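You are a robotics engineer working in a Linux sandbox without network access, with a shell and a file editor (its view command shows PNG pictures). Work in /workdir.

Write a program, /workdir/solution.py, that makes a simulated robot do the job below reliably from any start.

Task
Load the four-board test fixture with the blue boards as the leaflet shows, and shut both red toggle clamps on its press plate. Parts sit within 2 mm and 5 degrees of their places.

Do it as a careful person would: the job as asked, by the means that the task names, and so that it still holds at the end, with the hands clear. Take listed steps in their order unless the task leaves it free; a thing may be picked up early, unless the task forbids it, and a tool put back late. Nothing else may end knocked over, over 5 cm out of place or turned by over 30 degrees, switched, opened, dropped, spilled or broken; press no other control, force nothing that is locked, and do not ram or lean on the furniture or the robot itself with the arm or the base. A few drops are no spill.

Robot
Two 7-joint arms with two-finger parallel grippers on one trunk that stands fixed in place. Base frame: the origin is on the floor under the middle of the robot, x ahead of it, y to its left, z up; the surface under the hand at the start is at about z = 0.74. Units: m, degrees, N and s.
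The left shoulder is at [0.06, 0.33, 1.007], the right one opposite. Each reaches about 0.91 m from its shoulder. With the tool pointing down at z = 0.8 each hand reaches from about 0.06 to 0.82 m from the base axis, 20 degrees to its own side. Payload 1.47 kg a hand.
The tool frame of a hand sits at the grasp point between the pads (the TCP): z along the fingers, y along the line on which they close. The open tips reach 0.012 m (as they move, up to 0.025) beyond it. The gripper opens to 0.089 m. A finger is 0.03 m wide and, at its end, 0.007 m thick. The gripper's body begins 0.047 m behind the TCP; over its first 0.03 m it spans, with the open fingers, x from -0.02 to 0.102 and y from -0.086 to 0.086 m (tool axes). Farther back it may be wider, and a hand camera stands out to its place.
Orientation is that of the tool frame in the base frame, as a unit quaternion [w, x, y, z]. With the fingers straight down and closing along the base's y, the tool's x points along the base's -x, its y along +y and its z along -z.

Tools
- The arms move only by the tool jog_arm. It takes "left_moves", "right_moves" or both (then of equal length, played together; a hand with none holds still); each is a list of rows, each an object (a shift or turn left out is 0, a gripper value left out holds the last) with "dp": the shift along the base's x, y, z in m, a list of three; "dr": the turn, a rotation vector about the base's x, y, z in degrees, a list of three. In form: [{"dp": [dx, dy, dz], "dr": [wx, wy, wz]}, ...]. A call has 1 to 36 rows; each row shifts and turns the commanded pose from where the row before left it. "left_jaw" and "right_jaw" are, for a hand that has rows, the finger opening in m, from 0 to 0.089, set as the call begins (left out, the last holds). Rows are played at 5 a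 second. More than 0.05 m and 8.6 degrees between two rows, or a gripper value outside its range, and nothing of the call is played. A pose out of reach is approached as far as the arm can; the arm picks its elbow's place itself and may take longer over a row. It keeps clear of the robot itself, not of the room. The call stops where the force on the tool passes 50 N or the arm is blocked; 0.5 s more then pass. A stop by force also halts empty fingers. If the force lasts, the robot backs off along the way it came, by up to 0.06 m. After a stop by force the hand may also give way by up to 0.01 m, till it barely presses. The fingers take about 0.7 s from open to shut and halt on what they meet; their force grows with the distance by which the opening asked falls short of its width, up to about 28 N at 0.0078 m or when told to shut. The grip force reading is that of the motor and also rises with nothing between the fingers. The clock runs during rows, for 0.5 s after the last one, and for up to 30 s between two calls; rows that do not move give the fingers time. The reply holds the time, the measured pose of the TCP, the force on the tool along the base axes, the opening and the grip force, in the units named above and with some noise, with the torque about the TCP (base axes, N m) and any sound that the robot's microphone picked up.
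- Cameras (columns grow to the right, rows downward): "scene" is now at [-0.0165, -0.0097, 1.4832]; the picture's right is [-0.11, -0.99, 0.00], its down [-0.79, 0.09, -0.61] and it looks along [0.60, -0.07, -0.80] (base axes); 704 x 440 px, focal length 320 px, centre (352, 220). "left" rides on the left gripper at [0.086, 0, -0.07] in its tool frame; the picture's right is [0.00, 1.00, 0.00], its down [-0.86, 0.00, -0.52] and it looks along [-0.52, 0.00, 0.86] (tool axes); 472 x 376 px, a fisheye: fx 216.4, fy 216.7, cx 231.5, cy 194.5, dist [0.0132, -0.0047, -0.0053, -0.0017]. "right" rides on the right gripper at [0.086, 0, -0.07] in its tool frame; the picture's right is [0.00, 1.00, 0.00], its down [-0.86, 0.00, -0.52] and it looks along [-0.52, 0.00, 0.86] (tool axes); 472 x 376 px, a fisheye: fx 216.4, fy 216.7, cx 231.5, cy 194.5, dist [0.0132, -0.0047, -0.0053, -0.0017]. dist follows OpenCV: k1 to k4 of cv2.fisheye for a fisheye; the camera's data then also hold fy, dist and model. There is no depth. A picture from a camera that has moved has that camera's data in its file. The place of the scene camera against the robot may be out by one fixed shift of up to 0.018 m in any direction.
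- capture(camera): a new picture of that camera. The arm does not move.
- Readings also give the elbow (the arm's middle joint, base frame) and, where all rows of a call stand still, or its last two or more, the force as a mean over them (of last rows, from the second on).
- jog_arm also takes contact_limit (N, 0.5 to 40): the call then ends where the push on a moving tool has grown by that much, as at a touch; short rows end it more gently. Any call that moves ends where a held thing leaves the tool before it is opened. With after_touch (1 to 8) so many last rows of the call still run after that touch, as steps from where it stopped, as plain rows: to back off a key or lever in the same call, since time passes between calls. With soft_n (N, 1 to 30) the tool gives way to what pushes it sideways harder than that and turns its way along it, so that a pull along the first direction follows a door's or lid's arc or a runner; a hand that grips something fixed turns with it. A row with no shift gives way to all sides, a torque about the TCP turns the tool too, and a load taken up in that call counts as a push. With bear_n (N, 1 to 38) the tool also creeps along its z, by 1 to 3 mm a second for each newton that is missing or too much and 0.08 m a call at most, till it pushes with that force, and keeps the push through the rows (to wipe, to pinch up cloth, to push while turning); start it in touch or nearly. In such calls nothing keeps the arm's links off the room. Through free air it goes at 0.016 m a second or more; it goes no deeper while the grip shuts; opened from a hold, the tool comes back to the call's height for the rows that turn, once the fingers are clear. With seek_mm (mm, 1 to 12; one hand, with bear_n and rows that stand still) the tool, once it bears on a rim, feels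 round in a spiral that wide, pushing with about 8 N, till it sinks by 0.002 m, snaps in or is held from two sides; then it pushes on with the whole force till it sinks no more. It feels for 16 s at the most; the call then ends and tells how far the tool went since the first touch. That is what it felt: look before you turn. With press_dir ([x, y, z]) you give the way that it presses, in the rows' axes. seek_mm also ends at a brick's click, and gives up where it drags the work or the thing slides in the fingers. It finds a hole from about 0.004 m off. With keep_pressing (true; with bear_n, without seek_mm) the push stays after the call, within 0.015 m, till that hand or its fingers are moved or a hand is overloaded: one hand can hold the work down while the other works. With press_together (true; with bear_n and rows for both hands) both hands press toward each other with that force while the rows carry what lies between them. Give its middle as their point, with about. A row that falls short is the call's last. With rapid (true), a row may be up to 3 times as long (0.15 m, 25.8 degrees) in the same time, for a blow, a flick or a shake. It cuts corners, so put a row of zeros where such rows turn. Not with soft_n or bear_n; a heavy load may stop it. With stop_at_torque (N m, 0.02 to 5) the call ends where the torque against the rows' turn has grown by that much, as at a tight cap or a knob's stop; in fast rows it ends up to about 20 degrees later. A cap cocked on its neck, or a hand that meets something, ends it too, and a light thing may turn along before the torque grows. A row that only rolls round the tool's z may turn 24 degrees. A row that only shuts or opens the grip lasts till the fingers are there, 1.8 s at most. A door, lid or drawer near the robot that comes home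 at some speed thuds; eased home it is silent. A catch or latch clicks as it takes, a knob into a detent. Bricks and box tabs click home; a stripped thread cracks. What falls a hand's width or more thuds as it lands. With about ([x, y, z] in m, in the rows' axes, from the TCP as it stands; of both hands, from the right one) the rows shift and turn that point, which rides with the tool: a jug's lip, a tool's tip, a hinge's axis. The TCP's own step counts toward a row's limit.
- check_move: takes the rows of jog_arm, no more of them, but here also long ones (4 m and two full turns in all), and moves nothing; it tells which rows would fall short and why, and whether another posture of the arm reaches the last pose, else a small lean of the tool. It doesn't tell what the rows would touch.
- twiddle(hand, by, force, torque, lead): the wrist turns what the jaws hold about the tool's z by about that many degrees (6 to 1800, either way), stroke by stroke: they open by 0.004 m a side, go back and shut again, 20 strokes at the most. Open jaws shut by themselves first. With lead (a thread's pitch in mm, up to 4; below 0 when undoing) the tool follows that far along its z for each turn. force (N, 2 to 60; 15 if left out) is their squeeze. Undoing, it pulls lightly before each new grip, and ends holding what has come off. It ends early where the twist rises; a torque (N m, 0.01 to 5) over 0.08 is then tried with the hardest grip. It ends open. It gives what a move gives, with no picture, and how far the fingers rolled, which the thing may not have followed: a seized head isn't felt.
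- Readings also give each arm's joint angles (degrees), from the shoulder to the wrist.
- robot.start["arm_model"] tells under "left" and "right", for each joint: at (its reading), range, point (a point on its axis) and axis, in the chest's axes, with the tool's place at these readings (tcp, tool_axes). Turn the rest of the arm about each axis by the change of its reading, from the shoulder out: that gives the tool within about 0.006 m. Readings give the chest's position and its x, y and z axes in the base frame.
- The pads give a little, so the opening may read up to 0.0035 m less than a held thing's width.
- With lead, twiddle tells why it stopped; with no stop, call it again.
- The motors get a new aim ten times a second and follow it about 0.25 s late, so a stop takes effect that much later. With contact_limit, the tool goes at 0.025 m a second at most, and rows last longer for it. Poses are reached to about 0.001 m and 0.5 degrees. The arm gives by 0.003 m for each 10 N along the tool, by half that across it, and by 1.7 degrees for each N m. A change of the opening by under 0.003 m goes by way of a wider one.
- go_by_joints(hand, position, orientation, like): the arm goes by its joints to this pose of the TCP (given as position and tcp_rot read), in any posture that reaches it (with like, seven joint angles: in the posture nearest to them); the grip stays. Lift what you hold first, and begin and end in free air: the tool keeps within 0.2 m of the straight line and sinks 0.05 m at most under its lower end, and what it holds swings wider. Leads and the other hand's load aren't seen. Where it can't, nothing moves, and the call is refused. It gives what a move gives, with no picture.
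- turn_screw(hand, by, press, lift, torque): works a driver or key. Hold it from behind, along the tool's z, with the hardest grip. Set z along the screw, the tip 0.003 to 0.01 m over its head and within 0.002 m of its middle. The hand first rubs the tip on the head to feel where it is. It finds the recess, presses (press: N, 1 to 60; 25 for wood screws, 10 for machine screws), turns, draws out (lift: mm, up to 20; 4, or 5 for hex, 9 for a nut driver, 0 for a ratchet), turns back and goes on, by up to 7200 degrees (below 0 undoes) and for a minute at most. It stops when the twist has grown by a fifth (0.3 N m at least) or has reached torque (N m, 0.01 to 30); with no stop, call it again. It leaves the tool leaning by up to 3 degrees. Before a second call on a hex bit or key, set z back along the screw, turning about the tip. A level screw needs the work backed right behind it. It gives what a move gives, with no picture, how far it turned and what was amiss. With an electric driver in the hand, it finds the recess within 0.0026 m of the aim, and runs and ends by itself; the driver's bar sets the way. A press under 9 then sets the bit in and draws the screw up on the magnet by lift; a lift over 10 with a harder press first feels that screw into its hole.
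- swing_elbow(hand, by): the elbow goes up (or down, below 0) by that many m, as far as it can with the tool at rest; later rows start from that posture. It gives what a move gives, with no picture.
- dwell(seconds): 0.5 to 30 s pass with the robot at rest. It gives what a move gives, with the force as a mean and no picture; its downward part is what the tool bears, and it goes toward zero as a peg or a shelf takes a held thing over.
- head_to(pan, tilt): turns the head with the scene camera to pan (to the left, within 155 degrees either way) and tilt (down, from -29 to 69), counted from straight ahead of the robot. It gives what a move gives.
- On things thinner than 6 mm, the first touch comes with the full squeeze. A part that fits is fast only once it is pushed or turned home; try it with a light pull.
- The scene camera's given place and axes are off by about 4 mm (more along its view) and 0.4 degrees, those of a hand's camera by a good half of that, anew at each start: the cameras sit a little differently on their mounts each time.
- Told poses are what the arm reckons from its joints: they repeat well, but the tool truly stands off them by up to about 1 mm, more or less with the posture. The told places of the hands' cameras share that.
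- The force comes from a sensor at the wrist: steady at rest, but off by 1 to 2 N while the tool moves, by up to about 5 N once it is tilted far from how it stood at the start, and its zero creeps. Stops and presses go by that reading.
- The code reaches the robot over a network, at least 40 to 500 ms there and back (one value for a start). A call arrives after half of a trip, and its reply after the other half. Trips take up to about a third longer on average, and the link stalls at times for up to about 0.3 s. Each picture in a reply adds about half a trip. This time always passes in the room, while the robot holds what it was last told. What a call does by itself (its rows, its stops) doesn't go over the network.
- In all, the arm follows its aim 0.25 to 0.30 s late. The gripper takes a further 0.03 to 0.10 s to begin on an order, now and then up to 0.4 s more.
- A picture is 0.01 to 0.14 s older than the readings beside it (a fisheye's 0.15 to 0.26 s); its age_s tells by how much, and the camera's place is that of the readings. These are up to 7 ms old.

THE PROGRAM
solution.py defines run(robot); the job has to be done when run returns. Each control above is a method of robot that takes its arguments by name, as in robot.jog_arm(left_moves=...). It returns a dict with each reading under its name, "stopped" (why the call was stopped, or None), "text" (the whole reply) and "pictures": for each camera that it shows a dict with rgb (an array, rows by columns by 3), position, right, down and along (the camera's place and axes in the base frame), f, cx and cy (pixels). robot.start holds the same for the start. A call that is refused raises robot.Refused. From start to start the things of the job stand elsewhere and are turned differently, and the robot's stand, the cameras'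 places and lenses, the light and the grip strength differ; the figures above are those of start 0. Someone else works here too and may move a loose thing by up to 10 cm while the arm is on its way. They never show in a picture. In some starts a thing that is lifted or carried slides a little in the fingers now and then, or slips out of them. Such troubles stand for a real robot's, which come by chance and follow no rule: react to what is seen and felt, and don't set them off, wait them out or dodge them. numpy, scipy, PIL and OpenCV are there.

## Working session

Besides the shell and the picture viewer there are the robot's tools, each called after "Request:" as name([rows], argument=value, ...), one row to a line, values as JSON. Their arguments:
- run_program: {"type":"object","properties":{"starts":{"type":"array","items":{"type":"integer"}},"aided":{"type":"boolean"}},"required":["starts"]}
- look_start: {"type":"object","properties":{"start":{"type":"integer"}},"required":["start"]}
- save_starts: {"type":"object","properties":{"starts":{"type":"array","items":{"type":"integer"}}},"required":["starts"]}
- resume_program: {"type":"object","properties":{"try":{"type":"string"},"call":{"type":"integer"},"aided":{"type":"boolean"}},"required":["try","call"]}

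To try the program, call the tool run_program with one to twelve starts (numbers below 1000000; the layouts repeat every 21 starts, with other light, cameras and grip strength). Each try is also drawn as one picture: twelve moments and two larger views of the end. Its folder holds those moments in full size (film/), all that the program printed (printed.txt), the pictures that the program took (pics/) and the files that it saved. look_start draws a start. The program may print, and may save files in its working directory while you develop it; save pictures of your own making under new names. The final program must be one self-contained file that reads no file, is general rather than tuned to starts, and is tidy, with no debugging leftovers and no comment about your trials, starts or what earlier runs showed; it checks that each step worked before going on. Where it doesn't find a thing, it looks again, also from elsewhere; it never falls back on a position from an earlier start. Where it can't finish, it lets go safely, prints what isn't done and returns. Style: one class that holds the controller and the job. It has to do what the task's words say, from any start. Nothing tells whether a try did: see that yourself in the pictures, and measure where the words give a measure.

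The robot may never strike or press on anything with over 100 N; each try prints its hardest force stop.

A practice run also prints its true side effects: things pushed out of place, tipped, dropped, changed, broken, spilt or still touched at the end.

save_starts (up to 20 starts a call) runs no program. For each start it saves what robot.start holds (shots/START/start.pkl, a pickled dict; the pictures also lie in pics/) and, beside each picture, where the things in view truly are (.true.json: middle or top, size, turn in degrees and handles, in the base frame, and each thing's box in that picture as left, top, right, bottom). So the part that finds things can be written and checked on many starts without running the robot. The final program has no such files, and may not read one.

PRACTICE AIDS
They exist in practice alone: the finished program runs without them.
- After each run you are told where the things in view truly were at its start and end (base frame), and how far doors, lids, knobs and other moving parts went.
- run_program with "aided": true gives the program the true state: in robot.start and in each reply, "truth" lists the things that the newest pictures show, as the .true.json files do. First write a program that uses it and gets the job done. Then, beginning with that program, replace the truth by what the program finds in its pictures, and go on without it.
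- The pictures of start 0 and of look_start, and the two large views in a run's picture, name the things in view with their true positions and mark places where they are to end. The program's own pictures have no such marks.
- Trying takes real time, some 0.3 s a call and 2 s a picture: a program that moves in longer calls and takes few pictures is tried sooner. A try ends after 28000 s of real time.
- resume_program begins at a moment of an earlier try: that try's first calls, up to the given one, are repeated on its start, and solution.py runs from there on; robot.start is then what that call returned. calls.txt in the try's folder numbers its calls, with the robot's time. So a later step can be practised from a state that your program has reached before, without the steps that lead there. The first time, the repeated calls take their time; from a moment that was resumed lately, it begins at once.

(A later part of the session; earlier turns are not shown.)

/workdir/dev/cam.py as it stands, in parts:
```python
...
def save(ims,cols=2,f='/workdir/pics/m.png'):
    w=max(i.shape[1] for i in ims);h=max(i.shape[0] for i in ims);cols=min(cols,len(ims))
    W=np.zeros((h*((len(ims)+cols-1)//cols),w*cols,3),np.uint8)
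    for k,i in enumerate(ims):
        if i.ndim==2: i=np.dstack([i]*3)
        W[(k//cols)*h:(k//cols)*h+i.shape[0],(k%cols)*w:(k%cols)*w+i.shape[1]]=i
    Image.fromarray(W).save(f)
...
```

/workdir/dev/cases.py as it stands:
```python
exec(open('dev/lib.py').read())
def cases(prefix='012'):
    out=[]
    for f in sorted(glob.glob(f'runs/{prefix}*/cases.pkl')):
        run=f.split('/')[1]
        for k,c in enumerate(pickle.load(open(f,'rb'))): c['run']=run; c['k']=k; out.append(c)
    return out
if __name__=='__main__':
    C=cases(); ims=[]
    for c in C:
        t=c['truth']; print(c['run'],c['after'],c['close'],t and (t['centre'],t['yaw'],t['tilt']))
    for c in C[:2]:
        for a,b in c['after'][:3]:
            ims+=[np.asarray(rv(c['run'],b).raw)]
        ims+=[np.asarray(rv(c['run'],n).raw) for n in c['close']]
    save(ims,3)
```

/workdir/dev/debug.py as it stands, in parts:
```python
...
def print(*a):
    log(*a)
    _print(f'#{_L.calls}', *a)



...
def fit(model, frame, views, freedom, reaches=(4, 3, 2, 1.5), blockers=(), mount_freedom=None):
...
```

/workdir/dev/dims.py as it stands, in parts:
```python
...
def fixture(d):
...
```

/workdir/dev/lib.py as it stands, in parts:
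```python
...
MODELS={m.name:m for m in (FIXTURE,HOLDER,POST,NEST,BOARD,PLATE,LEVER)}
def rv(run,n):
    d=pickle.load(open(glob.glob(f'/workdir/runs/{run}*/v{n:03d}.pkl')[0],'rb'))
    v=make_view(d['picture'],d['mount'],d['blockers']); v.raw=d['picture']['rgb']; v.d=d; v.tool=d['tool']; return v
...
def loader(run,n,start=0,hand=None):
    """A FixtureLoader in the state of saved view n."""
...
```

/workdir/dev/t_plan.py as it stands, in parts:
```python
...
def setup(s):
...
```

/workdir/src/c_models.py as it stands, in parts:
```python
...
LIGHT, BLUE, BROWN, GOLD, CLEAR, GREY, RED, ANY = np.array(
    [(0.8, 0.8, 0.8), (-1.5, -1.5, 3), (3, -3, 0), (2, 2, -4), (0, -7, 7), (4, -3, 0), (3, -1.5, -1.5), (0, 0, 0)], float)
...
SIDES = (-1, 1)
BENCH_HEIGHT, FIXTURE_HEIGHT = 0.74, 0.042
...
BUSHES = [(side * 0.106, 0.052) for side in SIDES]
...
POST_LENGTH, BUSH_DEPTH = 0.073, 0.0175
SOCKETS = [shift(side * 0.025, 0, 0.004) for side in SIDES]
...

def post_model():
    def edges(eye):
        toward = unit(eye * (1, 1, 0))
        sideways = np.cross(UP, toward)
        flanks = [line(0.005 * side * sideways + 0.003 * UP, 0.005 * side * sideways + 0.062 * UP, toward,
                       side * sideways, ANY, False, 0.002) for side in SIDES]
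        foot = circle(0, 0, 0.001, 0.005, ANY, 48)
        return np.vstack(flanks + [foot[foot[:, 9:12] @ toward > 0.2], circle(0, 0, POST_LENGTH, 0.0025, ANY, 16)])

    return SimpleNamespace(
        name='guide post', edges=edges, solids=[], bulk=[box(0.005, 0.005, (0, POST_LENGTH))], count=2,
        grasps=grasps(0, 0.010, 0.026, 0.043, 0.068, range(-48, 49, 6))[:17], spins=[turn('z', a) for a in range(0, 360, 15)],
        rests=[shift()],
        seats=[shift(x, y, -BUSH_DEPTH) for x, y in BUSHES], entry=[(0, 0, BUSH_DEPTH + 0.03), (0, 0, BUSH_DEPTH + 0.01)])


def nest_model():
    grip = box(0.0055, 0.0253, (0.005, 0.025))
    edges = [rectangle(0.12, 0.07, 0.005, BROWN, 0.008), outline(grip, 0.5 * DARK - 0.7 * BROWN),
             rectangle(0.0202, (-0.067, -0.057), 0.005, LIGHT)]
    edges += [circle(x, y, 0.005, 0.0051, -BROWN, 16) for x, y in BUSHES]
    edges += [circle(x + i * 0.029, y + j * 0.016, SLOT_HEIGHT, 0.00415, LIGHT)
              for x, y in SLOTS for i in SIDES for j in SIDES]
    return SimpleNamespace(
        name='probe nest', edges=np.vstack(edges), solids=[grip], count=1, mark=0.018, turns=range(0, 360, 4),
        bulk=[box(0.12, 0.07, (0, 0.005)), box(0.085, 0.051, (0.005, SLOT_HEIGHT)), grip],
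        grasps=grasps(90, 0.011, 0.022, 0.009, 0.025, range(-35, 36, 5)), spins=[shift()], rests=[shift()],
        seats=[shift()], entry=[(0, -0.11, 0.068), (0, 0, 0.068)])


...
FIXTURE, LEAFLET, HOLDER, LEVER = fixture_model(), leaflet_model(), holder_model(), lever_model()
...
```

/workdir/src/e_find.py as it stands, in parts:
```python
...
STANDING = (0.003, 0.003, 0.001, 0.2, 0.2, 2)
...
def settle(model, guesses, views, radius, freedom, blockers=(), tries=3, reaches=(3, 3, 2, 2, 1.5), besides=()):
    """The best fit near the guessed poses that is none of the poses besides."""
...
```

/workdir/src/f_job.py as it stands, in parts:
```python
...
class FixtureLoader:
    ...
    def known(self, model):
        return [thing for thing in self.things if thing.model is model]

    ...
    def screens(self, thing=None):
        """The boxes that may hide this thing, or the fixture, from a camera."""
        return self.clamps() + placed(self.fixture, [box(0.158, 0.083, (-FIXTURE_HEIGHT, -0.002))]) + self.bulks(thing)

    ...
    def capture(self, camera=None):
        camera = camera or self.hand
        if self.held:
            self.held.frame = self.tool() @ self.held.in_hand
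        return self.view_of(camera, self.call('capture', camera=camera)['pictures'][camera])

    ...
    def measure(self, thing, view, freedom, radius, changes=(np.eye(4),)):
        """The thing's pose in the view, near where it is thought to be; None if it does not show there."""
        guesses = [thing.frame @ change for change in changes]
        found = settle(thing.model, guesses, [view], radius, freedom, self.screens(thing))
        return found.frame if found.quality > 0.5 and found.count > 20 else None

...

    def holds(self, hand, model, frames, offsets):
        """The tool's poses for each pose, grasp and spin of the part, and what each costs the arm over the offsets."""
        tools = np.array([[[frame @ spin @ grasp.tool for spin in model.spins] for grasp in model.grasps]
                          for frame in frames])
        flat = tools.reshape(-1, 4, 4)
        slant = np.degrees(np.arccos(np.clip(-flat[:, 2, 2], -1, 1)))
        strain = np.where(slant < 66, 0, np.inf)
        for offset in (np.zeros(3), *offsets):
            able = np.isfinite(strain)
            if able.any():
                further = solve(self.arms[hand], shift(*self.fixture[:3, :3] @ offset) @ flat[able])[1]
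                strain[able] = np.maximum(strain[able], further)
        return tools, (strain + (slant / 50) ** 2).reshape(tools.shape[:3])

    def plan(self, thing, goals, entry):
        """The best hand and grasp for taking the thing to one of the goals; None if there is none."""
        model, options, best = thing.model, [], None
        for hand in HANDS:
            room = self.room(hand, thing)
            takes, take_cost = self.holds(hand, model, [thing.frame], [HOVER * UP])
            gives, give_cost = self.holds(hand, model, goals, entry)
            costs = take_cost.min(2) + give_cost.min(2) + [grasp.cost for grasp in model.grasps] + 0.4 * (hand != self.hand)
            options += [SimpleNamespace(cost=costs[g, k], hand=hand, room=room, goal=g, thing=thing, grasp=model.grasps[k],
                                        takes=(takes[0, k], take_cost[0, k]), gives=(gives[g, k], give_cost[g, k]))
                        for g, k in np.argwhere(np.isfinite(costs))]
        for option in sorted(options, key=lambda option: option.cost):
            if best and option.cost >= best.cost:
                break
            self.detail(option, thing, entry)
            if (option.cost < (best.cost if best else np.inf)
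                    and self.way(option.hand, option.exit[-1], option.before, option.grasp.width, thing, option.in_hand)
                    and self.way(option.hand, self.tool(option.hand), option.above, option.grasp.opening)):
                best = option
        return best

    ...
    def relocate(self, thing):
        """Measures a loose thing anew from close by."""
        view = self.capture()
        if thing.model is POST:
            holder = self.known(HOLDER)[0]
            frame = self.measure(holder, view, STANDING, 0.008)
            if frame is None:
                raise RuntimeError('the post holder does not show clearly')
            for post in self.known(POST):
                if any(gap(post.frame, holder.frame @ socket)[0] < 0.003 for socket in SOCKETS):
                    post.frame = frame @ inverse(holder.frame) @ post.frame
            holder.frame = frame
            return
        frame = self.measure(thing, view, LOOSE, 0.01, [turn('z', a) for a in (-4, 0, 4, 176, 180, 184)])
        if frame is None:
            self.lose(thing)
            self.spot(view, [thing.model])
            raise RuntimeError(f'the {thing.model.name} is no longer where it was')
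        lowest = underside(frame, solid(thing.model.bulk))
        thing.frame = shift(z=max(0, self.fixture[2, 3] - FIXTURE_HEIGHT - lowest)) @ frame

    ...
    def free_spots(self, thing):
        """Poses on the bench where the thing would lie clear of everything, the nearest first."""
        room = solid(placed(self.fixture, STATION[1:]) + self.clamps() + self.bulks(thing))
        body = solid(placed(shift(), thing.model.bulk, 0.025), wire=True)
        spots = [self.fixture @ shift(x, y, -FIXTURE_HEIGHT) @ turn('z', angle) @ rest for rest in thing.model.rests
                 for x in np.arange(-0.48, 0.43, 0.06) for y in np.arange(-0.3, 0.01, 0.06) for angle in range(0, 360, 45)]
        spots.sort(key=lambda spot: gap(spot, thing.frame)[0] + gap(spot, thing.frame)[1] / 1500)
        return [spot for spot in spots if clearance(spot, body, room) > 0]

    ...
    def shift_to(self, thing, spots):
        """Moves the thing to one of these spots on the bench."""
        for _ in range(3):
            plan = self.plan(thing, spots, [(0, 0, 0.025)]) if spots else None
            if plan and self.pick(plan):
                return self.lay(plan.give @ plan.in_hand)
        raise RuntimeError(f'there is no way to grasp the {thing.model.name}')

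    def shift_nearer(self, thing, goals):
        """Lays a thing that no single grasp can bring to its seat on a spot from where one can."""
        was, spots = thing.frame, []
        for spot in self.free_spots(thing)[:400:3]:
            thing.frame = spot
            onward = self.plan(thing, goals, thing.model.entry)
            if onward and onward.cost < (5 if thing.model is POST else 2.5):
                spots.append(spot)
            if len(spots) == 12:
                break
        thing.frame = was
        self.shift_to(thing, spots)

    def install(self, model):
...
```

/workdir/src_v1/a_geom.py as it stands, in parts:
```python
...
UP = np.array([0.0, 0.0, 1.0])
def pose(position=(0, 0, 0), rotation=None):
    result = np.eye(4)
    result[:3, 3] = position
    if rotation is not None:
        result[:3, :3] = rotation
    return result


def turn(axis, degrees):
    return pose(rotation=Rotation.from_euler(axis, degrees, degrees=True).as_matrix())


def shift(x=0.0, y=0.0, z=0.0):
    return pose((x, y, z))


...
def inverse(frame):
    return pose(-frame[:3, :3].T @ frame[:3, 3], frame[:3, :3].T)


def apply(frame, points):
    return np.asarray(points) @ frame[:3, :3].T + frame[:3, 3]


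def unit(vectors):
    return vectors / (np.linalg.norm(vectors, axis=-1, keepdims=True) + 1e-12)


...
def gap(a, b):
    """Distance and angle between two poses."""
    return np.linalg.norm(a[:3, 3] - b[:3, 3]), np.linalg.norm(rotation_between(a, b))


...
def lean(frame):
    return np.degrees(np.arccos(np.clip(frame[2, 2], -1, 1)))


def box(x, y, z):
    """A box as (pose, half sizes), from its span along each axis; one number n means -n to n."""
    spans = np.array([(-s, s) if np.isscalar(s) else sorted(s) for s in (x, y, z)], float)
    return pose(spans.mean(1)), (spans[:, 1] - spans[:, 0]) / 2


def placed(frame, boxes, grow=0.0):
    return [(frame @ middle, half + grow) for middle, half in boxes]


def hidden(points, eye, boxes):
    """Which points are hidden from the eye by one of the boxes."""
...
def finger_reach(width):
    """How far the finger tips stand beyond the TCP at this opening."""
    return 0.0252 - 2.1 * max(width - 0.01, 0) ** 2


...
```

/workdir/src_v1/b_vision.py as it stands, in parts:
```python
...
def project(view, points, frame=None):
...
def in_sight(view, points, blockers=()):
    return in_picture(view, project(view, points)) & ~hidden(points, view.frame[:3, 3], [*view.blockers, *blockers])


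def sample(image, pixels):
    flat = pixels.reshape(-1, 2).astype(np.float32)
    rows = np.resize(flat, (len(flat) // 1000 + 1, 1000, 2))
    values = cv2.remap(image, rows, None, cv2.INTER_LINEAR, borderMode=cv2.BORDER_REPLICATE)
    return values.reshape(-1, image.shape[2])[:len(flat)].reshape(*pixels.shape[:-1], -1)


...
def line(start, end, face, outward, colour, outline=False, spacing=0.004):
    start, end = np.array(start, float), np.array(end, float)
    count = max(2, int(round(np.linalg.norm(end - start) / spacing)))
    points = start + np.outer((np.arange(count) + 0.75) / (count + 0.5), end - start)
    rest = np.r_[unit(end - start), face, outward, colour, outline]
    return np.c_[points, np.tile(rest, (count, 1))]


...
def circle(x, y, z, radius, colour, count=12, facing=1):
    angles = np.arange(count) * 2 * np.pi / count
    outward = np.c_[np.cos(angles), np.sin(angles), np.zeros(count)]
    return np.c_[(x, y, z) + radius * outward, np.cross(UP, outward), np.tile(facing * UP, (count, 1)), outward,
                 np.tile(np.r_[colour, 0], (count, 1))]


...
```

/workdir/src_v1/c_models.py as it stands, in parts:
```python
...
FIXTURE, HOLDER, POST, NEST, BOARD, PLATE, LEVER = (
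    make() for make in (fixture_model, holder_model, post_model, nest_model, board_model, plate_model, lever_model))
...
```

```bash
cd /workdir && python - <<'EOF'
p='src/c_models.py'; s=open(p).read()
a=s.index("def post_model():"); b=s.index("def nest_model():")
s=s[:a]+'''def post_model():
    profile = [(0.005, 0.001), (0.005, 0.062), (0.0025, POST_LENGTH)]
    rims = np.vstack([circle(0, 0, 0, 0.005, ANY, 24, facing=-1), circle(0, 0, POST_LENGTH, 0.0025, ANY, 12)])
    rims[:, 15] = True

    def edges(eye):
        toward = unit(eye * (1, 1, 0))
        return np.vstack([rims] + [line(r1 * out + z1 * UP, r2 * out + z2 * UP, toward, out, ANY, False, 0.002)
                                   for out in np.outer(SIDES, np.cross(UP, toward))
                                   for (r1, z1), (r2, z2) in zip(profile, profile[1:])])

    return SimpleNamespace(
        name='guide post', edges=edges, solids=[], bulk=[box(0.005, 0.005, (0, POST_LENGTH))], count=2,
        grasps=grasps(0, 0.010, 0.026, 0.043, 0.068, range(-48, 49, 6))[:17], spins=[turn('z', a) for a in range(0, 360, 15)],
        rests=[shift()],
        seats=[shift(x, y, -BUSH_DEPTH) for x, y in BUSHES], entry=[(0, 0, BUSH_DEPTH + 0.03), (0, 0, BUSH_DEPTH + 0.01)])


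'''+s[b:]
open(p,'w').write(s)
EOF
cat > dev/t10.py <<'EOF'
exec(open('dev/cases.py').read().split("if __name__")[0])
def changed(before, after, points):
    """How surely the colour at these points differs between two pictures from one place, from 0 to 1."""
    old, new = (cv2.GaussianBlur(view.rgb, (0, 0), 1) for view in (before, after))
    slope = np.linalg.norm(np.gradient(old, axis=(0, 1)), axis=(0, 3))
    old, new = sample(np.dstack([old, slope]), project(before, points)), sample(new, project(after, points))
    return np.clip((np.linalg.norm(new - old[:, :3], axis=1) - 0.6 * old[:, 3] - T0) / T1, 0, 1)

def post_along(middle, way):
    """The pose of a post with its middle here and its tip this way; its x points down as far as it can."""
    across = unit(np.cross(way, (1e-6, 0, -1)))
    return pose(middle - way * POST_LENGTH / 2, np.c_[np.cross(across, way), across, way])

def post_leads(pairs, near, ground, screens, explained):
    step=0.005
    ticks = np.arange(-0.2, 0.2, step)
    grid = np.stack(np.meshgrid(near[0] + ticks, near[1] + ticks, BENCH_HEIGHT + np.arange(0, 0.125, step), indexing='ij'), -1)
    points = grid.reshape(-1, 3)
    votes, seen = np.zeros(len(points)), np.full(len(points), 1.0)
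    for before, after in pairs:
        eye = after.frame[:3, 3]
        shows = in_sight(after, points, screens) & ~hidden(2 * points - eye, eye, explained)
        votes += shows * changed(before, after, points); seen += shows
    volume = (votes / seen).reshape(grid.shape[:3])
    ends = ground(grid[:, :, 0].reshape(-1, 3)) + 0.005 * UP
    leads = []
    for way in [UP] + [(turn('z', a) @ turn('y', slope))[:3, 2] for slope in (90, 70, 50) for a in range(0, 360, 10)]:
        spots = ends[:, None] + np.outer(np.linspace(0.002, 0.066, 9), way)
        score = ndimage.map_coordinates(volume, (spots - points[0]).T / step, order=1).mean(0) - 0.05 * (0.1 < way[2] < 0.9)
        leads += [(score[k], post_along(ends[k] + way * (POST_LENGTH / 2 - 0.005 * way[2]), way)) for k in np.argsort(-score)[:3]]
    return sorted(leads, key=lambda lead: -lead[0])

def load(c,k=6):
    pairs=[]
    for a,b in c['after'][:k]:
        va,vb=rv(c['run'],a),rv(c['run'],b); va.frame=va.told@vb.d['mount']; pairs.append((va,vb))
    MODELS['leaflet']=LEAFLET
    L,_=loader(c['run'],c['after'][0][1])
    return L,pairs
def ground_of(L):
    def ground(points):
        over=(np.abs(apply(inverse(L.fixture),points)[:,:2])<(0.16,0.085)).all(1)
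        return np.c_[points[:,:2],L.fixture[2,3]-FIXTURE_HEIGHT*~over]
    return ground
T0,T1=0.06,0.12
if __name__=='__main__':
    C=[c for c in cases('013')+cases('012') if c['truth']]; out=[]
    for c in C:
        L,pairs=load(c); t=time.time()
        taken=[b for s in SOCKETS for b in placed(L.known(HOLDER)[0].frame@s,POST.bulk,0.002)]+[b for p in L.known(POST) for b in placed(p.frame,POST.bulk,0.003)]
        leads=post_leads(pairs,c['drop'][:3,3],ground_of(L),L.screens(),taken)
        ctr=np.array(c['truth']['centre']); out.append((c,leads))
        err=[np.linalg.norm(apply(f,UP*.0365)-ctr) for s,f in leads]
        wrong=next((s for (s,f),e in zip(leads,err) if e>0.04),0)
        print(c['run'],c['truth']['tilt'],(c['truth']['yaw']-90)%180,f'best {leads[0][0]:.2f} err {np.round((apply(leads[0][1],UP*.0365)-ctr)*1e3)} lean {lean(leads[0][1]):.0f} az {np.degrees(np.arctan2(leads[0][1][1,2],leads[0][1][0,2]))%180:.0f} wrong {wrong:.2f} {time.time()-t:.1f}s',flush=True)
    pickle.dump(out,open('dev/leads.pkl','wb'))
EOF
python dev/t10.py
```

```text
013_start50 0 12.0 best 0.77 err [1. 1. 1.] lean 0 az 0 wrong 0.37 7.4s
013_start50 0 15.0 best 0.80 err [-0. -1.  1.] lean 0 az 0 wrong 0.38 7.3s
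013_start51 0 171.0 best 0.78 err [0. 4. 1.] lean 0 az 0 wrong 0.49 7.2s
013_start51 0 15.0 best 0.64 err [-1.  0.  1.] lean 0 az 0 wrong 0.43 7.3s
013_start52 0 164.0 best 0.69 err [-5.  1.  1.] lean 0 az 0 wrong 0.00 7.6s
013_start52 90 139.0 best 0.60 err [11.  4.  0.] lean 90 az 130 wrong 0.00 7.3s
013_start53 90 108.0 best 0.82 err [ -7. -10.   0.] lean 90 az 110 wrong 0.00 8.2s
013_start53 90 172.0 best 0.79 err [-3. -4.  0.] lean 90 az 0 wrong 0.67 8.0s
013_start54 0 90.0 best 0.78 err [1. 2. 1.] lean 0 az 0 wrong 0.44 8.0s
013_start54 0 125.0 best 0.80 err [-5.  5.  1.] lean 0 az 0 wrong 0.00 7.5s
013_start56 90 90.0 best 0.45 err [ -4. -22.  -0.] lean 90 az 90 wrong 0.28 7.3s
013_start56 0 21.0 best 0.73 err [-0.  1.  0.] lean 0 az 0 wrong 0.47 7.3s
013_start59 0 167.0 best 0.78 err [-3.  1.  0.] lean 0 az 0 wrong 0.60 7.8s
013_start59 0 7.0 best 0.75 err [-3.  5.  0.] lean 0 az 0 wrong 0.73 7.3s
013_start60 0 163.0 best 0.82 err [-0.  5.  1.] lean 0 az 0 wrong 0.63 7.4s
013_start60 90 173.0 best 0.73 err [12.  5.  0.] lean 90 az 170 wrong 0.48 7.8s
012_start42 90 45.0 best 0.66 err [-10.   9.  12.] lean 70 az 30 wrong 0.37 6.8s
012_start42 0 8.0 best 0.69 err [ 2. -0.  1.] lean 0 az 0 wrong 0.62 6.5s
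012_start43 90 100.0 best 0.52 err [ 8. -5.  0.] lean 90 az 90 wrong 0.45 7.0s
012_start43 0 178.0 best 0.81 err [-0.  1.  1.] lean 0 az 0 wrong 0.69 8.1s
012_start44 90 71.0 best 0.82 err [ 1. -4. -0.] lean 90 az 70 wrong 0.50 7.8s
012_start44 90 124.0 best 0.76 err [-3. -5. -0.] lean 90 az 120 wrong 0.41 7.5s
012_start45 113 5.0 best 0.60 err [-13.  19.  10.] lean 50 az 150 wrong 0.00 7.6s
012_start45 0 9.0 best 0.76 err [-0.  1.  1.] lean 0 az 0 wrong 0.47 7.5s
012_start46 90 98.0 best 0.77 err [-1.  5. -0.] lean 90 az 90 wrong 0.56 7.8s
012_start46 0 21.0 best 0.80 err [-1.  0. -2.] lean 0 az 0 wrong 0.64 7.2s
012_start47 90 57.0 best 0.77 err [ 3. -1.  0.] lean 90 az 60 wrong 0.38 7.8s
012_start47 0 3.0 best 0.75 err [ -5.  11. -10.] lean 50 az 90 wrong 0.00 7.6s
012_start48 90 1.0 best 0.69 err [-25. -10.  21.] lean 50 az 0 wrong 0.40 7.5s
012_start48 0 177.0 best 0.69 err [-0. -1.  1.] lean 0 az 0 wrong 0.00 8.2s
012_start49 90 111.0 best 0.79 err [-8. -1.  0.] lean 90 az 110 wrong 0.50 8.5s
012_start49 90 150.0 best 0.73 err [14. -2.  0.] lean 90 az 140 wrong 0.42 8.2s
```

```bash
cd /workdir && cat > dev/t11.py <<'EOF'
exec(open('dev/t10.py').read().split("if __name__=='__main__':\n    C=[c")[0])
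FLIP=shift(z=POST_LENGTH)@turn('x',180)
ims=[]
for c,leads in pickle.load(open('dev/leads.pkl','rb')):
    if not c['close']: continue
    L,pairs=load(c); t0=time.time()
    views=[rv(c['run'],n) for n in c['close']]
    ctr=np.array(c['truth']['centre'])
    mid=lambda f: apply(f,UP*.0365)
    near=[f for s,f in leads if np.linalg.norm(mid(f)-mid(leads[0][1]))<0.03]
    guesses=near[:20]+[f for f in near if lean(f)<1][:1]
    msg=''
    for vs in (views,views+[b for a,b in pairs[:3]]):
        found=settle(POST,guesses+[g@FLIP for g in guesses if lean(g)>45],vs,0.014,(0.004,0.004,0.006,4,4,0.01),L.screens(),6,(4,3,3,2,2,1.5))
        f=found.frame
        other=fit(POST,f@FLIP,vs,(0.002,0.002,0.003,2,2,0.01),(3,2,2,1.5),L.screens())
        msg+=f' | q{found.quality:.2f}/{other.quality:.2f} n{found.count} err {np.round((mid(f)-ctr)*1e3,1)} lean {lean(f):.1f} az {np.degrees(np.arctan2(f[1,2],f[0,2])):.0f}'
    print(c['run'][9:],c['truth']['tilt'],(c['truth']['yaw']-90)%180,msg,f'{time.time()-t0:.0f}s',flush=True)
    if c['truth']['tilt']>45 or len(ims)<6:
      for v in views:
        side=unit(np.cross(f[:3,2],v.frame[:3,3]-mid(f)))
        u=np.arange(-.045,.045,.0002); w=np.arange(-.012,.012,.0002)
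        P=mid(f)+u[None,:,None]*f[:3,2]+w[:,None,None]*side
        px=project(v,P).astype(np.float32)
        im=cv2.remap(np.ascontiguousarray(v.raw),px[...,0],px[...,1],cv2.INTER_CUBIC)
        for x in (-.0365,.0365): im[::6,int((x+.045)/.0002)]=(255,0,0)
        for x in (-.005,.005): im[int((x+.012)/.0002),::10]=(255,0,0)
        ims.append(im)
save(ims,3)
EOF
python dev/t11.py
```

```text
50 0 12.0  | q0.73/0.63 n195 err [ 0.2 -0.4  0.6] lean 0.6 az 126 | q0.74/0.62 n319 err [ 0.3 -0.4  0.9] lean 0.5 az 160 3s
50 0 15.0  | q0.76/0.59 n148 err [ 0.3  0.8 -0.1] lean 0.8 az -107 | q0.65/0.56 n303 err [ 0.6 -0.   1.1] lean 1.6 az -100 3s
51 0 171.0  | q0.80/0.70 n158 err [-0.3 -0.9  0.8] lean 1.0 az 77 | q0.78/0.71 n347 err [-0.4 -1.   0.8] lean 0.7 az 65 3s
51 0 15.0  | q0.66/0.61 n153 err [-0.5 -0.5  0.7] lean 0.7 az 51 | q0.67/0.64 n337 err [-0.4 -0.3  0.6] lean 0.4 az 70 4s
52 0 164.0  | q0.75/0.66 n201 err [-0.2  0.   0.5] lean 0.4 az -133 | q0.79/0.68 n285 err [-0.2  0.   1.8] lean 0.2 az -150 3s
52 90 139.0  | q0.60/0.54 n75 err [-2.5 -0.3 -1.6] lean 90.6 az 139 | q0.57/0.60 n125 err [-2.5  0.6  1.5] lean 90.6 az -40 4s
53 90 108.0  | q0.60/0.60 n162 err [-4.4 -1.   1.3] lean 89.8 az -71 | q0.65/0.61 n307 err [-3.6 -2.7  1.1] lean 90.5 az -70 4s
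53 90 172.0  | q0.64/0.58 n164 err [-1.1  5.3  2.5] lean 89.7 az 172 | q0.50/0.46 n226 err [ 0.  -3.4 -2.7] lean 91.4 az 170 4s
54 0 90.0  | q0.72/0.65 n193 err [0.6 0.5 0.8] lean 0.9 az -83 | q0.75/0.69 n309 err [0.7 0.5 0.8] lean 1.0 az -91 3s
54 0 125.0  | q0.75/0.68 n196 err [-0.  -0.2  1. ] lean 0.6 az -140 | q0.66/0.61 n354 err [0.4 0.2 2.1] lean 1.1 az 161 3s
56 90 90.0  | q0.60/0.54 n68 err [ -4.3 -18.2   0.6] lean 88.6 az -89 | q0.71/0.66 n160 err [-4.1 -2.4  2.6] lean 86.3 az -89 2s
56 0 21.0  | q0.71/0.59 n150 err [-0.7  1.4  0.9] lean 0.9 az -58 | q0.72/0.63 n301 err [-0.6  1.5  1.4] lean 1.1 az -80 3s
59 0 167.0  | q0.71/0.66 n182 err [-0.4 -0.3  1.2] lean 0.1 az 124 | q0.75/0.65 n394 err [-0.5 -0.3  1.4] lean 0.5 az -145 4s
59 0 7.0  | q0.61/0.62 n164 err [-0.5 -0.2  0.7] lean 0.2 az -126 | q0.67/0.59 n326 err [-0.3 -0.2  2.4] lean 0.4 az -147 4s
60 0 163.0  | q0.70/0.57 n187 err [0.3 0.3 0.6] lean 0.6 az 116 | q0.76/0.69 n409 err [0.4 0.3 0.6] lean 0.5 az 140 4s
60 90 173.0  | q0.57/0.61 n120 err [-0.6 -5.   1.7] lean 87.2 az -10 | q0.59/0.54 n244 err [-1.2 -5.2  2.5] lean 90.3 az 173 4s
45 0 9.0  | q0.59/0.42 n75 err [-3.5 -1.5 -0.7] lean 1.3 az 65 | q0.59/0.54 n233 err [ 0.8  0.7 -0.3] lean 0.5 az -167 3s
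```

View /workdir/pics/m.png

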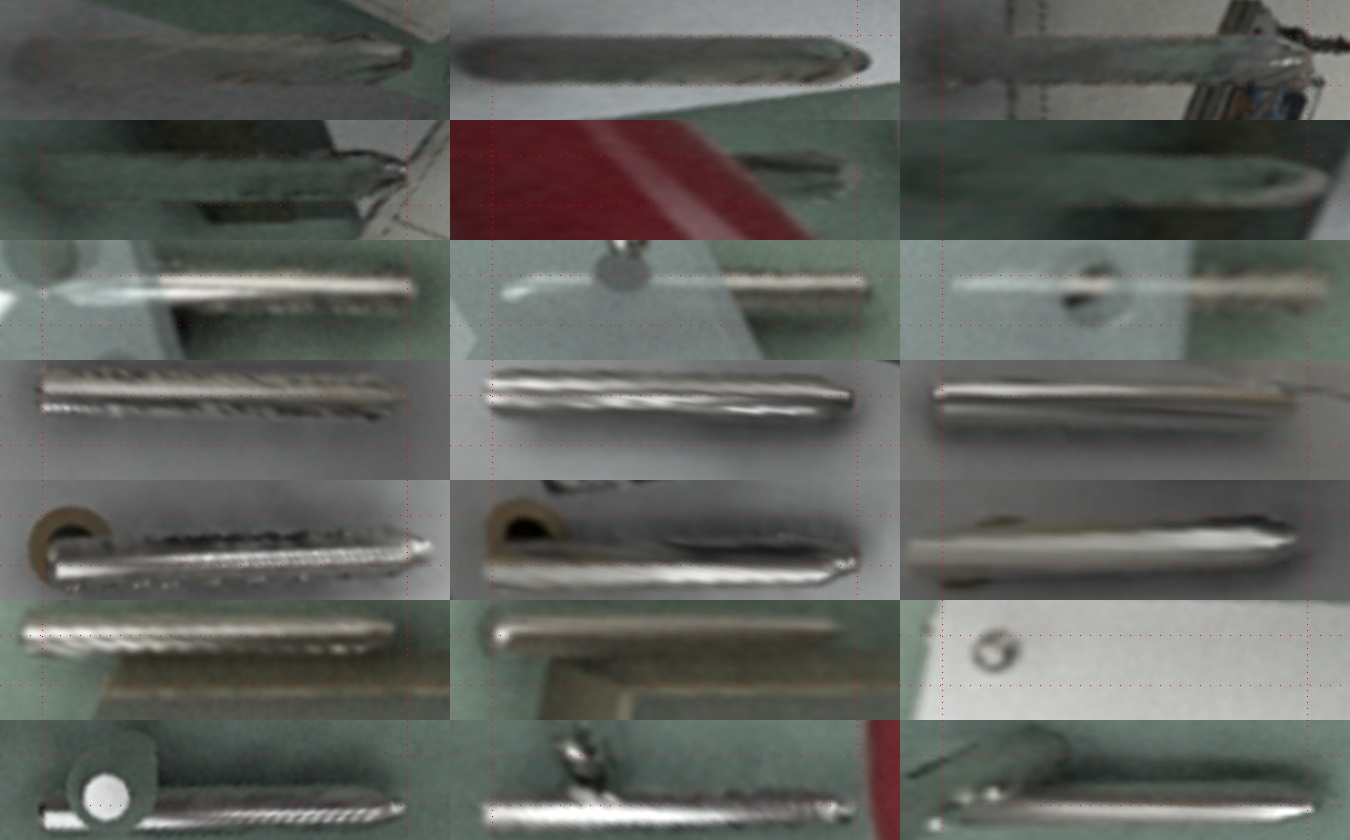

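```bash
cd /workdir && python - <<'EOF'
def edit(p,pairs):
    s=open(p).read()
    for a,b in pairs:
        assert s.count(a)==1,(s.count(a),a)
        s=s.replace(a,b)
    open(p,'w').write(s)
edit('src/c_models.py',[
('''def post_model():
''','''def post_along(middle, way):
    """The pose of a post with its middle here and its tip this way; its x points down as far as it can."""
    across = unit(np.cross(way, (1e-6, 0, -1)))
    return pose(middle - way * POST_LENGTH / 2, np.c_[np.cross(across, way), across, way])


def post_model():
'''),
('''    return SimpleNamespace(
        name='guide post', edges=edges, solids=[], bulk=[box(0.005, 0.005, (0, POST_LENGTH))], count=2,
        grasps=grasps(0, 0.010, 0.026, 0.043, 0.068, range(-48, 49, 6))[:17], spins=[turn('z', a) for a in range(0, 360, 15)],
        rests=[shift()],
''','''    lying = post_along(0.005 * UP, np.array([1.0, 0, 0]))
    flat = [(shift(x), grasp) for x in (-0.015, 0.015)
            for grasp in grasps(0, 0.01, 0.026, 0.0013, 0.006, (-45, -38, -30, -15, 0, 15, 30, 38, 45), cost=1)]
    flat += [(shift(y=y), grasp) for y, tilts in ((-0.01, [0]), (0, range(-30, 31, 15)), (0.01, [0]))
             for grasp in grasps(90, POST_LENGTH, 0.087, 0.0013, 0.0075, tilts, cost=2)]
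    for offset, grasp in flat:
        grasp.tool = inverse(lying) @ offset @ grasp.tool
    return SimpleNamespace(
        name='guide post', edges=edges, solids=[], bulk=[box(0.005, 0.005, (0, POST_LENGTH))], count=2,
        grasps=grasps(0, 0.010, 0.026, 0.043, 0.068, range(-48, 49, 6))[:17] + [grasp for _, grasp in flat],
        spins=[turn('z', angle) for angle in range(0, 360, 15)], rests=[shift(), lying],
''')])
edit('src/f_job.py',[
('''    def holds(self, hand, model, frames, offsets):''','''    def holds(self, hand, model, frames, offsets, usable=True):'''),
('''        strain = np.where(slant < 66, 0, np.inf)
''','''        tips = [[(x * 0.015, y * (grasp.opening / 2 + 0.007), finger_reach(grasp.opening), 1) for x in SIDES for y in SIDES]
                for grasp in model.grasps]
        above = np.einsum('fgsk,gtk->fgst', tools[..., 2, :], tips).min(3) > self.fixture[2, 3] - FIXTURE_HEIGHT
        strain = np.where((slant < 66) & (above & usable).ravel(), 0, np.inf)
'''),
('''self.holds(hand, model, goals, entry)''','''self.holds(hand, model, goals, entry, np.isfinite(take_cost.min(2, keepdims=True)))'''),
('''        spots = [self.fixture @ shift(x, y, -FIXTURE_HEIGHT) @ turn('z', angle) @ rest for rest in thing.model.rests
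''','''        rest = min(thing.model.rests, key=lambda rest: abs(lean(rest) - lean(thing.frame)))
        spots = [self.fixture @ shift(x, y, -FIXTURE_HEIGHT) @ turn('z', angle) @ rest
'''),
('''            if onward and onward.cost < (5 if thing.model is POST else 2.5):
                spots.append(spot)
            if len(spots) == 12:
                break
        thing.frame = was
        self.shift_to(thing, spots)
''','''            if onward:
                spots.append((onward.cost, spot))
            if len(spots) == 24:
                break
        thing.frame = was
        self.shift_to(thing, [spot for cost, spot in spots if cost < min(cost for cost, _ in spots) + 1.2])
'''),
('''        view = self.capture()
        if thing.model is POST:
            holder = self.known(HOLDER)[0]
            frame = self.measure(holder, view, STANDING, 0.008)
            if frame is None:
                raise RuntimeError('the post holder does not show clearly')
            for post in self.known(POST):
                if any(gap(post.frame, holder.frame @ socket)[0] < 0.003 for socket in SOCKETS):
                    post.frame = frame @ inverse(holder.frame) @ post.frame
            holder.frame = frame
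            return
''','''        view = self.capture()
        if thing.model is POST:
            holder = self.known(HOLDER)[0]
            if any(gap(thing.frame, holder.frame @ socket)[0] < 0.003 for socket in SOCKETS):
                frame = self.measure(holder, view, STANDING, 0.008)
                if frame is None:
                    raise RuntimeError('the post holder does not show clearly')
                thing.frame = frame @ inverse(holder.frame) @ thing.frame
            return
''')])
EOF
cat > dev/t12.py <<'EOF'
exec(open('dev/t_plan.py').read().split("if __name__")[0])
rng=np.random.default_rng(0)
for s in (0,5):
    L=setup(s); L.hand='right'; post=L.known(POST)[0]; goal=[L.fixture@POST.seats[0]]
    t=time.time(); p=L.plan(post,goal,POST.entry); print('normal',p.hand,p.cost,time.time()-t)
    for q in ((.25,.05,-.037),(.3,.17,-.037),(.22,.1,-.037),(.05,.04,.005),(.175,.06,-.037)):
        out=f'{s} {q}: '; t=time.time()
        for az in range(0,360,45):
            if q[0]==.175 and az%180: continue
            post.frame=post_along(apply(L.fixture,q),turn('z',az)[:3,0])
            p=L.plan(post,goal,POST.entry); k='D'
            if p is None: p=L.plan(post,L.free_spots(post)[:200:16],[(0,0,.025)]); k='S'
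            out+=f' {az}:'+(f'{k}{p.hand[0]}{"e" if p.grasp.width>.02 else ""}{p.cost:.1f}' if p else 'NONE')
        print(out,f'{time.time()-t:.0f}s',flush=True)
EOF
python dev/t12.py
```

```text
normal right 0.32765322342934966 0.4921133518218994
0 (0.25, 0.05, -0.037):  0:NONE 45:Sr4.4 90:Sre4.4 135:Sre3.9 180:NONE 225:Sr4.8 270:Sr4.5 315:Sre3.7 24s
0 (0.3, 0.17, -0.037):  0:NONE 45:NONE 90:NONE 135:NONE 180:NONE 225:NONE 270:NONE 315:NONE 36s
0 (0.22, 0.1, -0.037):  0:NONE 45:NONE 90:NONE 135:NONE 180:NONE 225:NONE 270:NONE 315:NONE 18s
0 (0.05, 0.04, 0.005):  0:Sre2.4 45:Sre2.4 90:Dl5.2 135:Dr4.6 180:Dl5.2 225:Sre2.1 270:Sre2.0 315:Sre2.1 22s
0 (0.175, 0.06, -0.037):  0:NONE 180:NONE 4s
normal right 1.172935386715035 0.5690970420837402
5 (0.25, 0.05, -0.037):  0:NONE 45:Sr4.4 90:Sr4.4 135:Sre3.9 180:NONE 225:Sr4.3 270:Sr4.4 315:Sre4.0 17s
5 (0.3, 0.17, -0.037):  0:NONE 45:NONE 90:NONE 135:NONE 180:NONE 225:NONE 270:NONE 315:NONE 6s
5 (0.22, 0.1, -0.037):  0:NONE 45:NONE 90:NONE 135:NONE 180:NONE 225:NONE 270:NONE 315:NONE 9s
5 (0.05, 0.04, 0.005):  0:Sre3.0 45:Sre2.7 90:Dl6.1 135:Dr4.6 180:Dl5.4 225:Sre2.6 270:Sre2.5 315:Sre2.6 22s
5 (0.175, 0.06, -0.037):  0:NONE 180:NONE 3s
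```

```bash
cd /workdir && ls -la . src dev && wc -l src/*.py && cat dev/build.sh
```

```text
.:
total 128
drwxr-xr-x  9 agent agent  4096 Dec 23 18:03 .
drwxr-xr-x 22 root  root   4096 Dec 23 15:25 ..
drwxr-xr-x  2 agent agent  4096 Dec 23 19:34 dev
drwxr-xr-x  2 agent agent  4096 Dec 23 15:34 pics
drwxr-xr-x 44 agent agent  4096 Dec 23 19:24 runs
drwxr-xr-x 23 agent agent  4096 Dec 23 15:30 shots
-rw-r--r--  1 agent agent 88745 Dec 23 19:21 solution.py
drwxr-xr-x  2 agent agent  4096 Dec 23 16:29 src
drwxr-xr-x  2 agent agent  4096 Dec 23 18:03 src_v1
drwxr-xr-x  3 agent agent  4096 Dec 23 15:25 start0

dev:
total 2192
drwxr-xr-x 2 agent agent    4096 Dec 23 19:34 .
drwxr-xr-x 9 agent agent    4096 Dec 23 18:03 ..
-rw-r--r-- 1 agent agent     256 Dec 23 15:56 M1l.npy
-rw-r--r-- 1 agent agent     256 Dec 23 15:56 M1r.npy
-rw-r--r-- 1 agent agent    2078 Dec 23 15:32 base.py
-rwxr-xr-x 1 agent agent     212 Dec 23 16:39 build.sh
-rw-r--r-- 1 agent agent    3954 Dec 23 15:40 cam.py
-rw-r--r-- 1 agent agent     616 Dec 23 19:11 cases.py
-rw-r--r-- 1 agent agent    4644 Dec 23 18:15 debug.py
-rw-r--r-- 1 agent agent    6507 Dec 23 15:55 dims.py
-rw-r--r-- 1 agent agent     979 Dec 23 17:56 drops.py
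-rw-r--r-- 1 agent agent    1073 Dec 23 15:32 e1.py
-rw-r--r-- 1 agent agent    2345 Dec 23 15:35 e2.py
-rw-r--r-- 1 agent agent    2955 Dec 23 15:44 e3.py
-rw-r--r-- 1 agent agent     176 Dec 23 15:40 e_s1_right.npy
-rw-r--r-- 1 agent agent     176 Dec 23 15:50 e_s1_right2.npy
-rw-r--r-- 1 agent agent   16461 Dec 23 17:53 ikdata.pkl
-rw-r--r-- 1 agent agent    2457 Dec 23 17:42 inj1.py
-rw-r--r-- 1 agent agent    2997 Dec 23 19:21 inj2.py
-rw-r--r-- 1 agent agent 1985951 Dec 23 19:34 leads.pkl
-rw-r--r-- 1 agent agent    3461 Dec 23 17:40 lib.py
-rwxr-xr-x 1 agent agent     429 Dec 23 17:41 log.sh
-rw-r--r-- 1 agent agent    4588 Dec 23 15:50 m1.py
-rw-r--r-- 1 agent agent    1830 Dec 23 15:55 m2.py
-rw-r--r-- 1 agent agent     831 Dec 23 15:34 mont.py
-rw-r--r-- 1 agent agent     161 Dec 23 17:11 ov.py
-rw-r--r-- 1 agent agent   68474 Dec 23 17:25 sol_008.py
-rw-r--r-- 1 agent agent     533 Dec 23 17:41 t1.py
-rw-r--r-- 1 agent agent    3456 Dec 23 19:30 t10.py
-rw-r--r-- 1 agent agent    1668 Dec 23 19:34 t11.py
-rw-r--r-- 1 agent agent     877 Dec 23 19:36 t12.py
-rw-r--r-- 1 agent agent     783 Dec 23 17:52 t2.py
-rw-r--r-- 1 agent agent    1411 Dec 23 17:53 t3.py
-rw-r--r-- 1 agent agent     919 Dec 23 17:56 t4.py
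-rw-r--r-- 1 agent agent     435 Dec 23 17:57 t5.py
-rw-r--r-- 1 agent agent     955 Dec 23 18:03 t6.py
-rw-r--r-- 1 agent agent    2031 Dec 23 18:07 t7.py
-rw-r--r-- 1 agent agent    3031 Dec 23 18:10 t8.py
-rw-r--r-- 1 agent agent     816 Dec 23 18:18 t9.py
-rw-r--r-- 1 agent agent    1405 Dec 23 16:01 t_find.py
-rw-r--r-- 1 agent agent    1785 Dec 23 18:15 t_plan.py

src:
total 100
drwxr-xr-x 2 agent agent  4096 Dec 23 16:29 .
drwxr-xr-x 9 agent agent  4096 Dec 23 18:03 ..
-rw-r--r-- 1 agent agent  3714 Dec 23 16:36 a_geom.py
-rw-r--r-- 1 agent agent 10432 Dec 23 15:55 b_vision.py
-rw-r--r-- 1 agent agent 10165 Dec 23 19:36 c_models.py
-rw-r--r-- 1 agent agent 10257 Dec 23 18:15 d_arm.py
-rw-r--r-- 1 agent agent  4159 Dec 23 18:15 e_find.py
-rw-r--r-- 1 agent agent 43701 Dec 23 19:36 f_job.py
  114 src/a_geom.py
  194 src/b_vision.py
  185 src/c_models.py
  204 src/d_arm.py
   80 src/e_find.py
  819 src/f_job.py
 1596 total
#!/bin/bash
cd /workdir
if [ "$1" = final ]; then cat src/*.py > solution.py; else cat src/*.py dev/debug.py $1 > solution.py; fi
python -c "import ast;ast.parse(open('solution.py').read())" && wc -l solution.py
```

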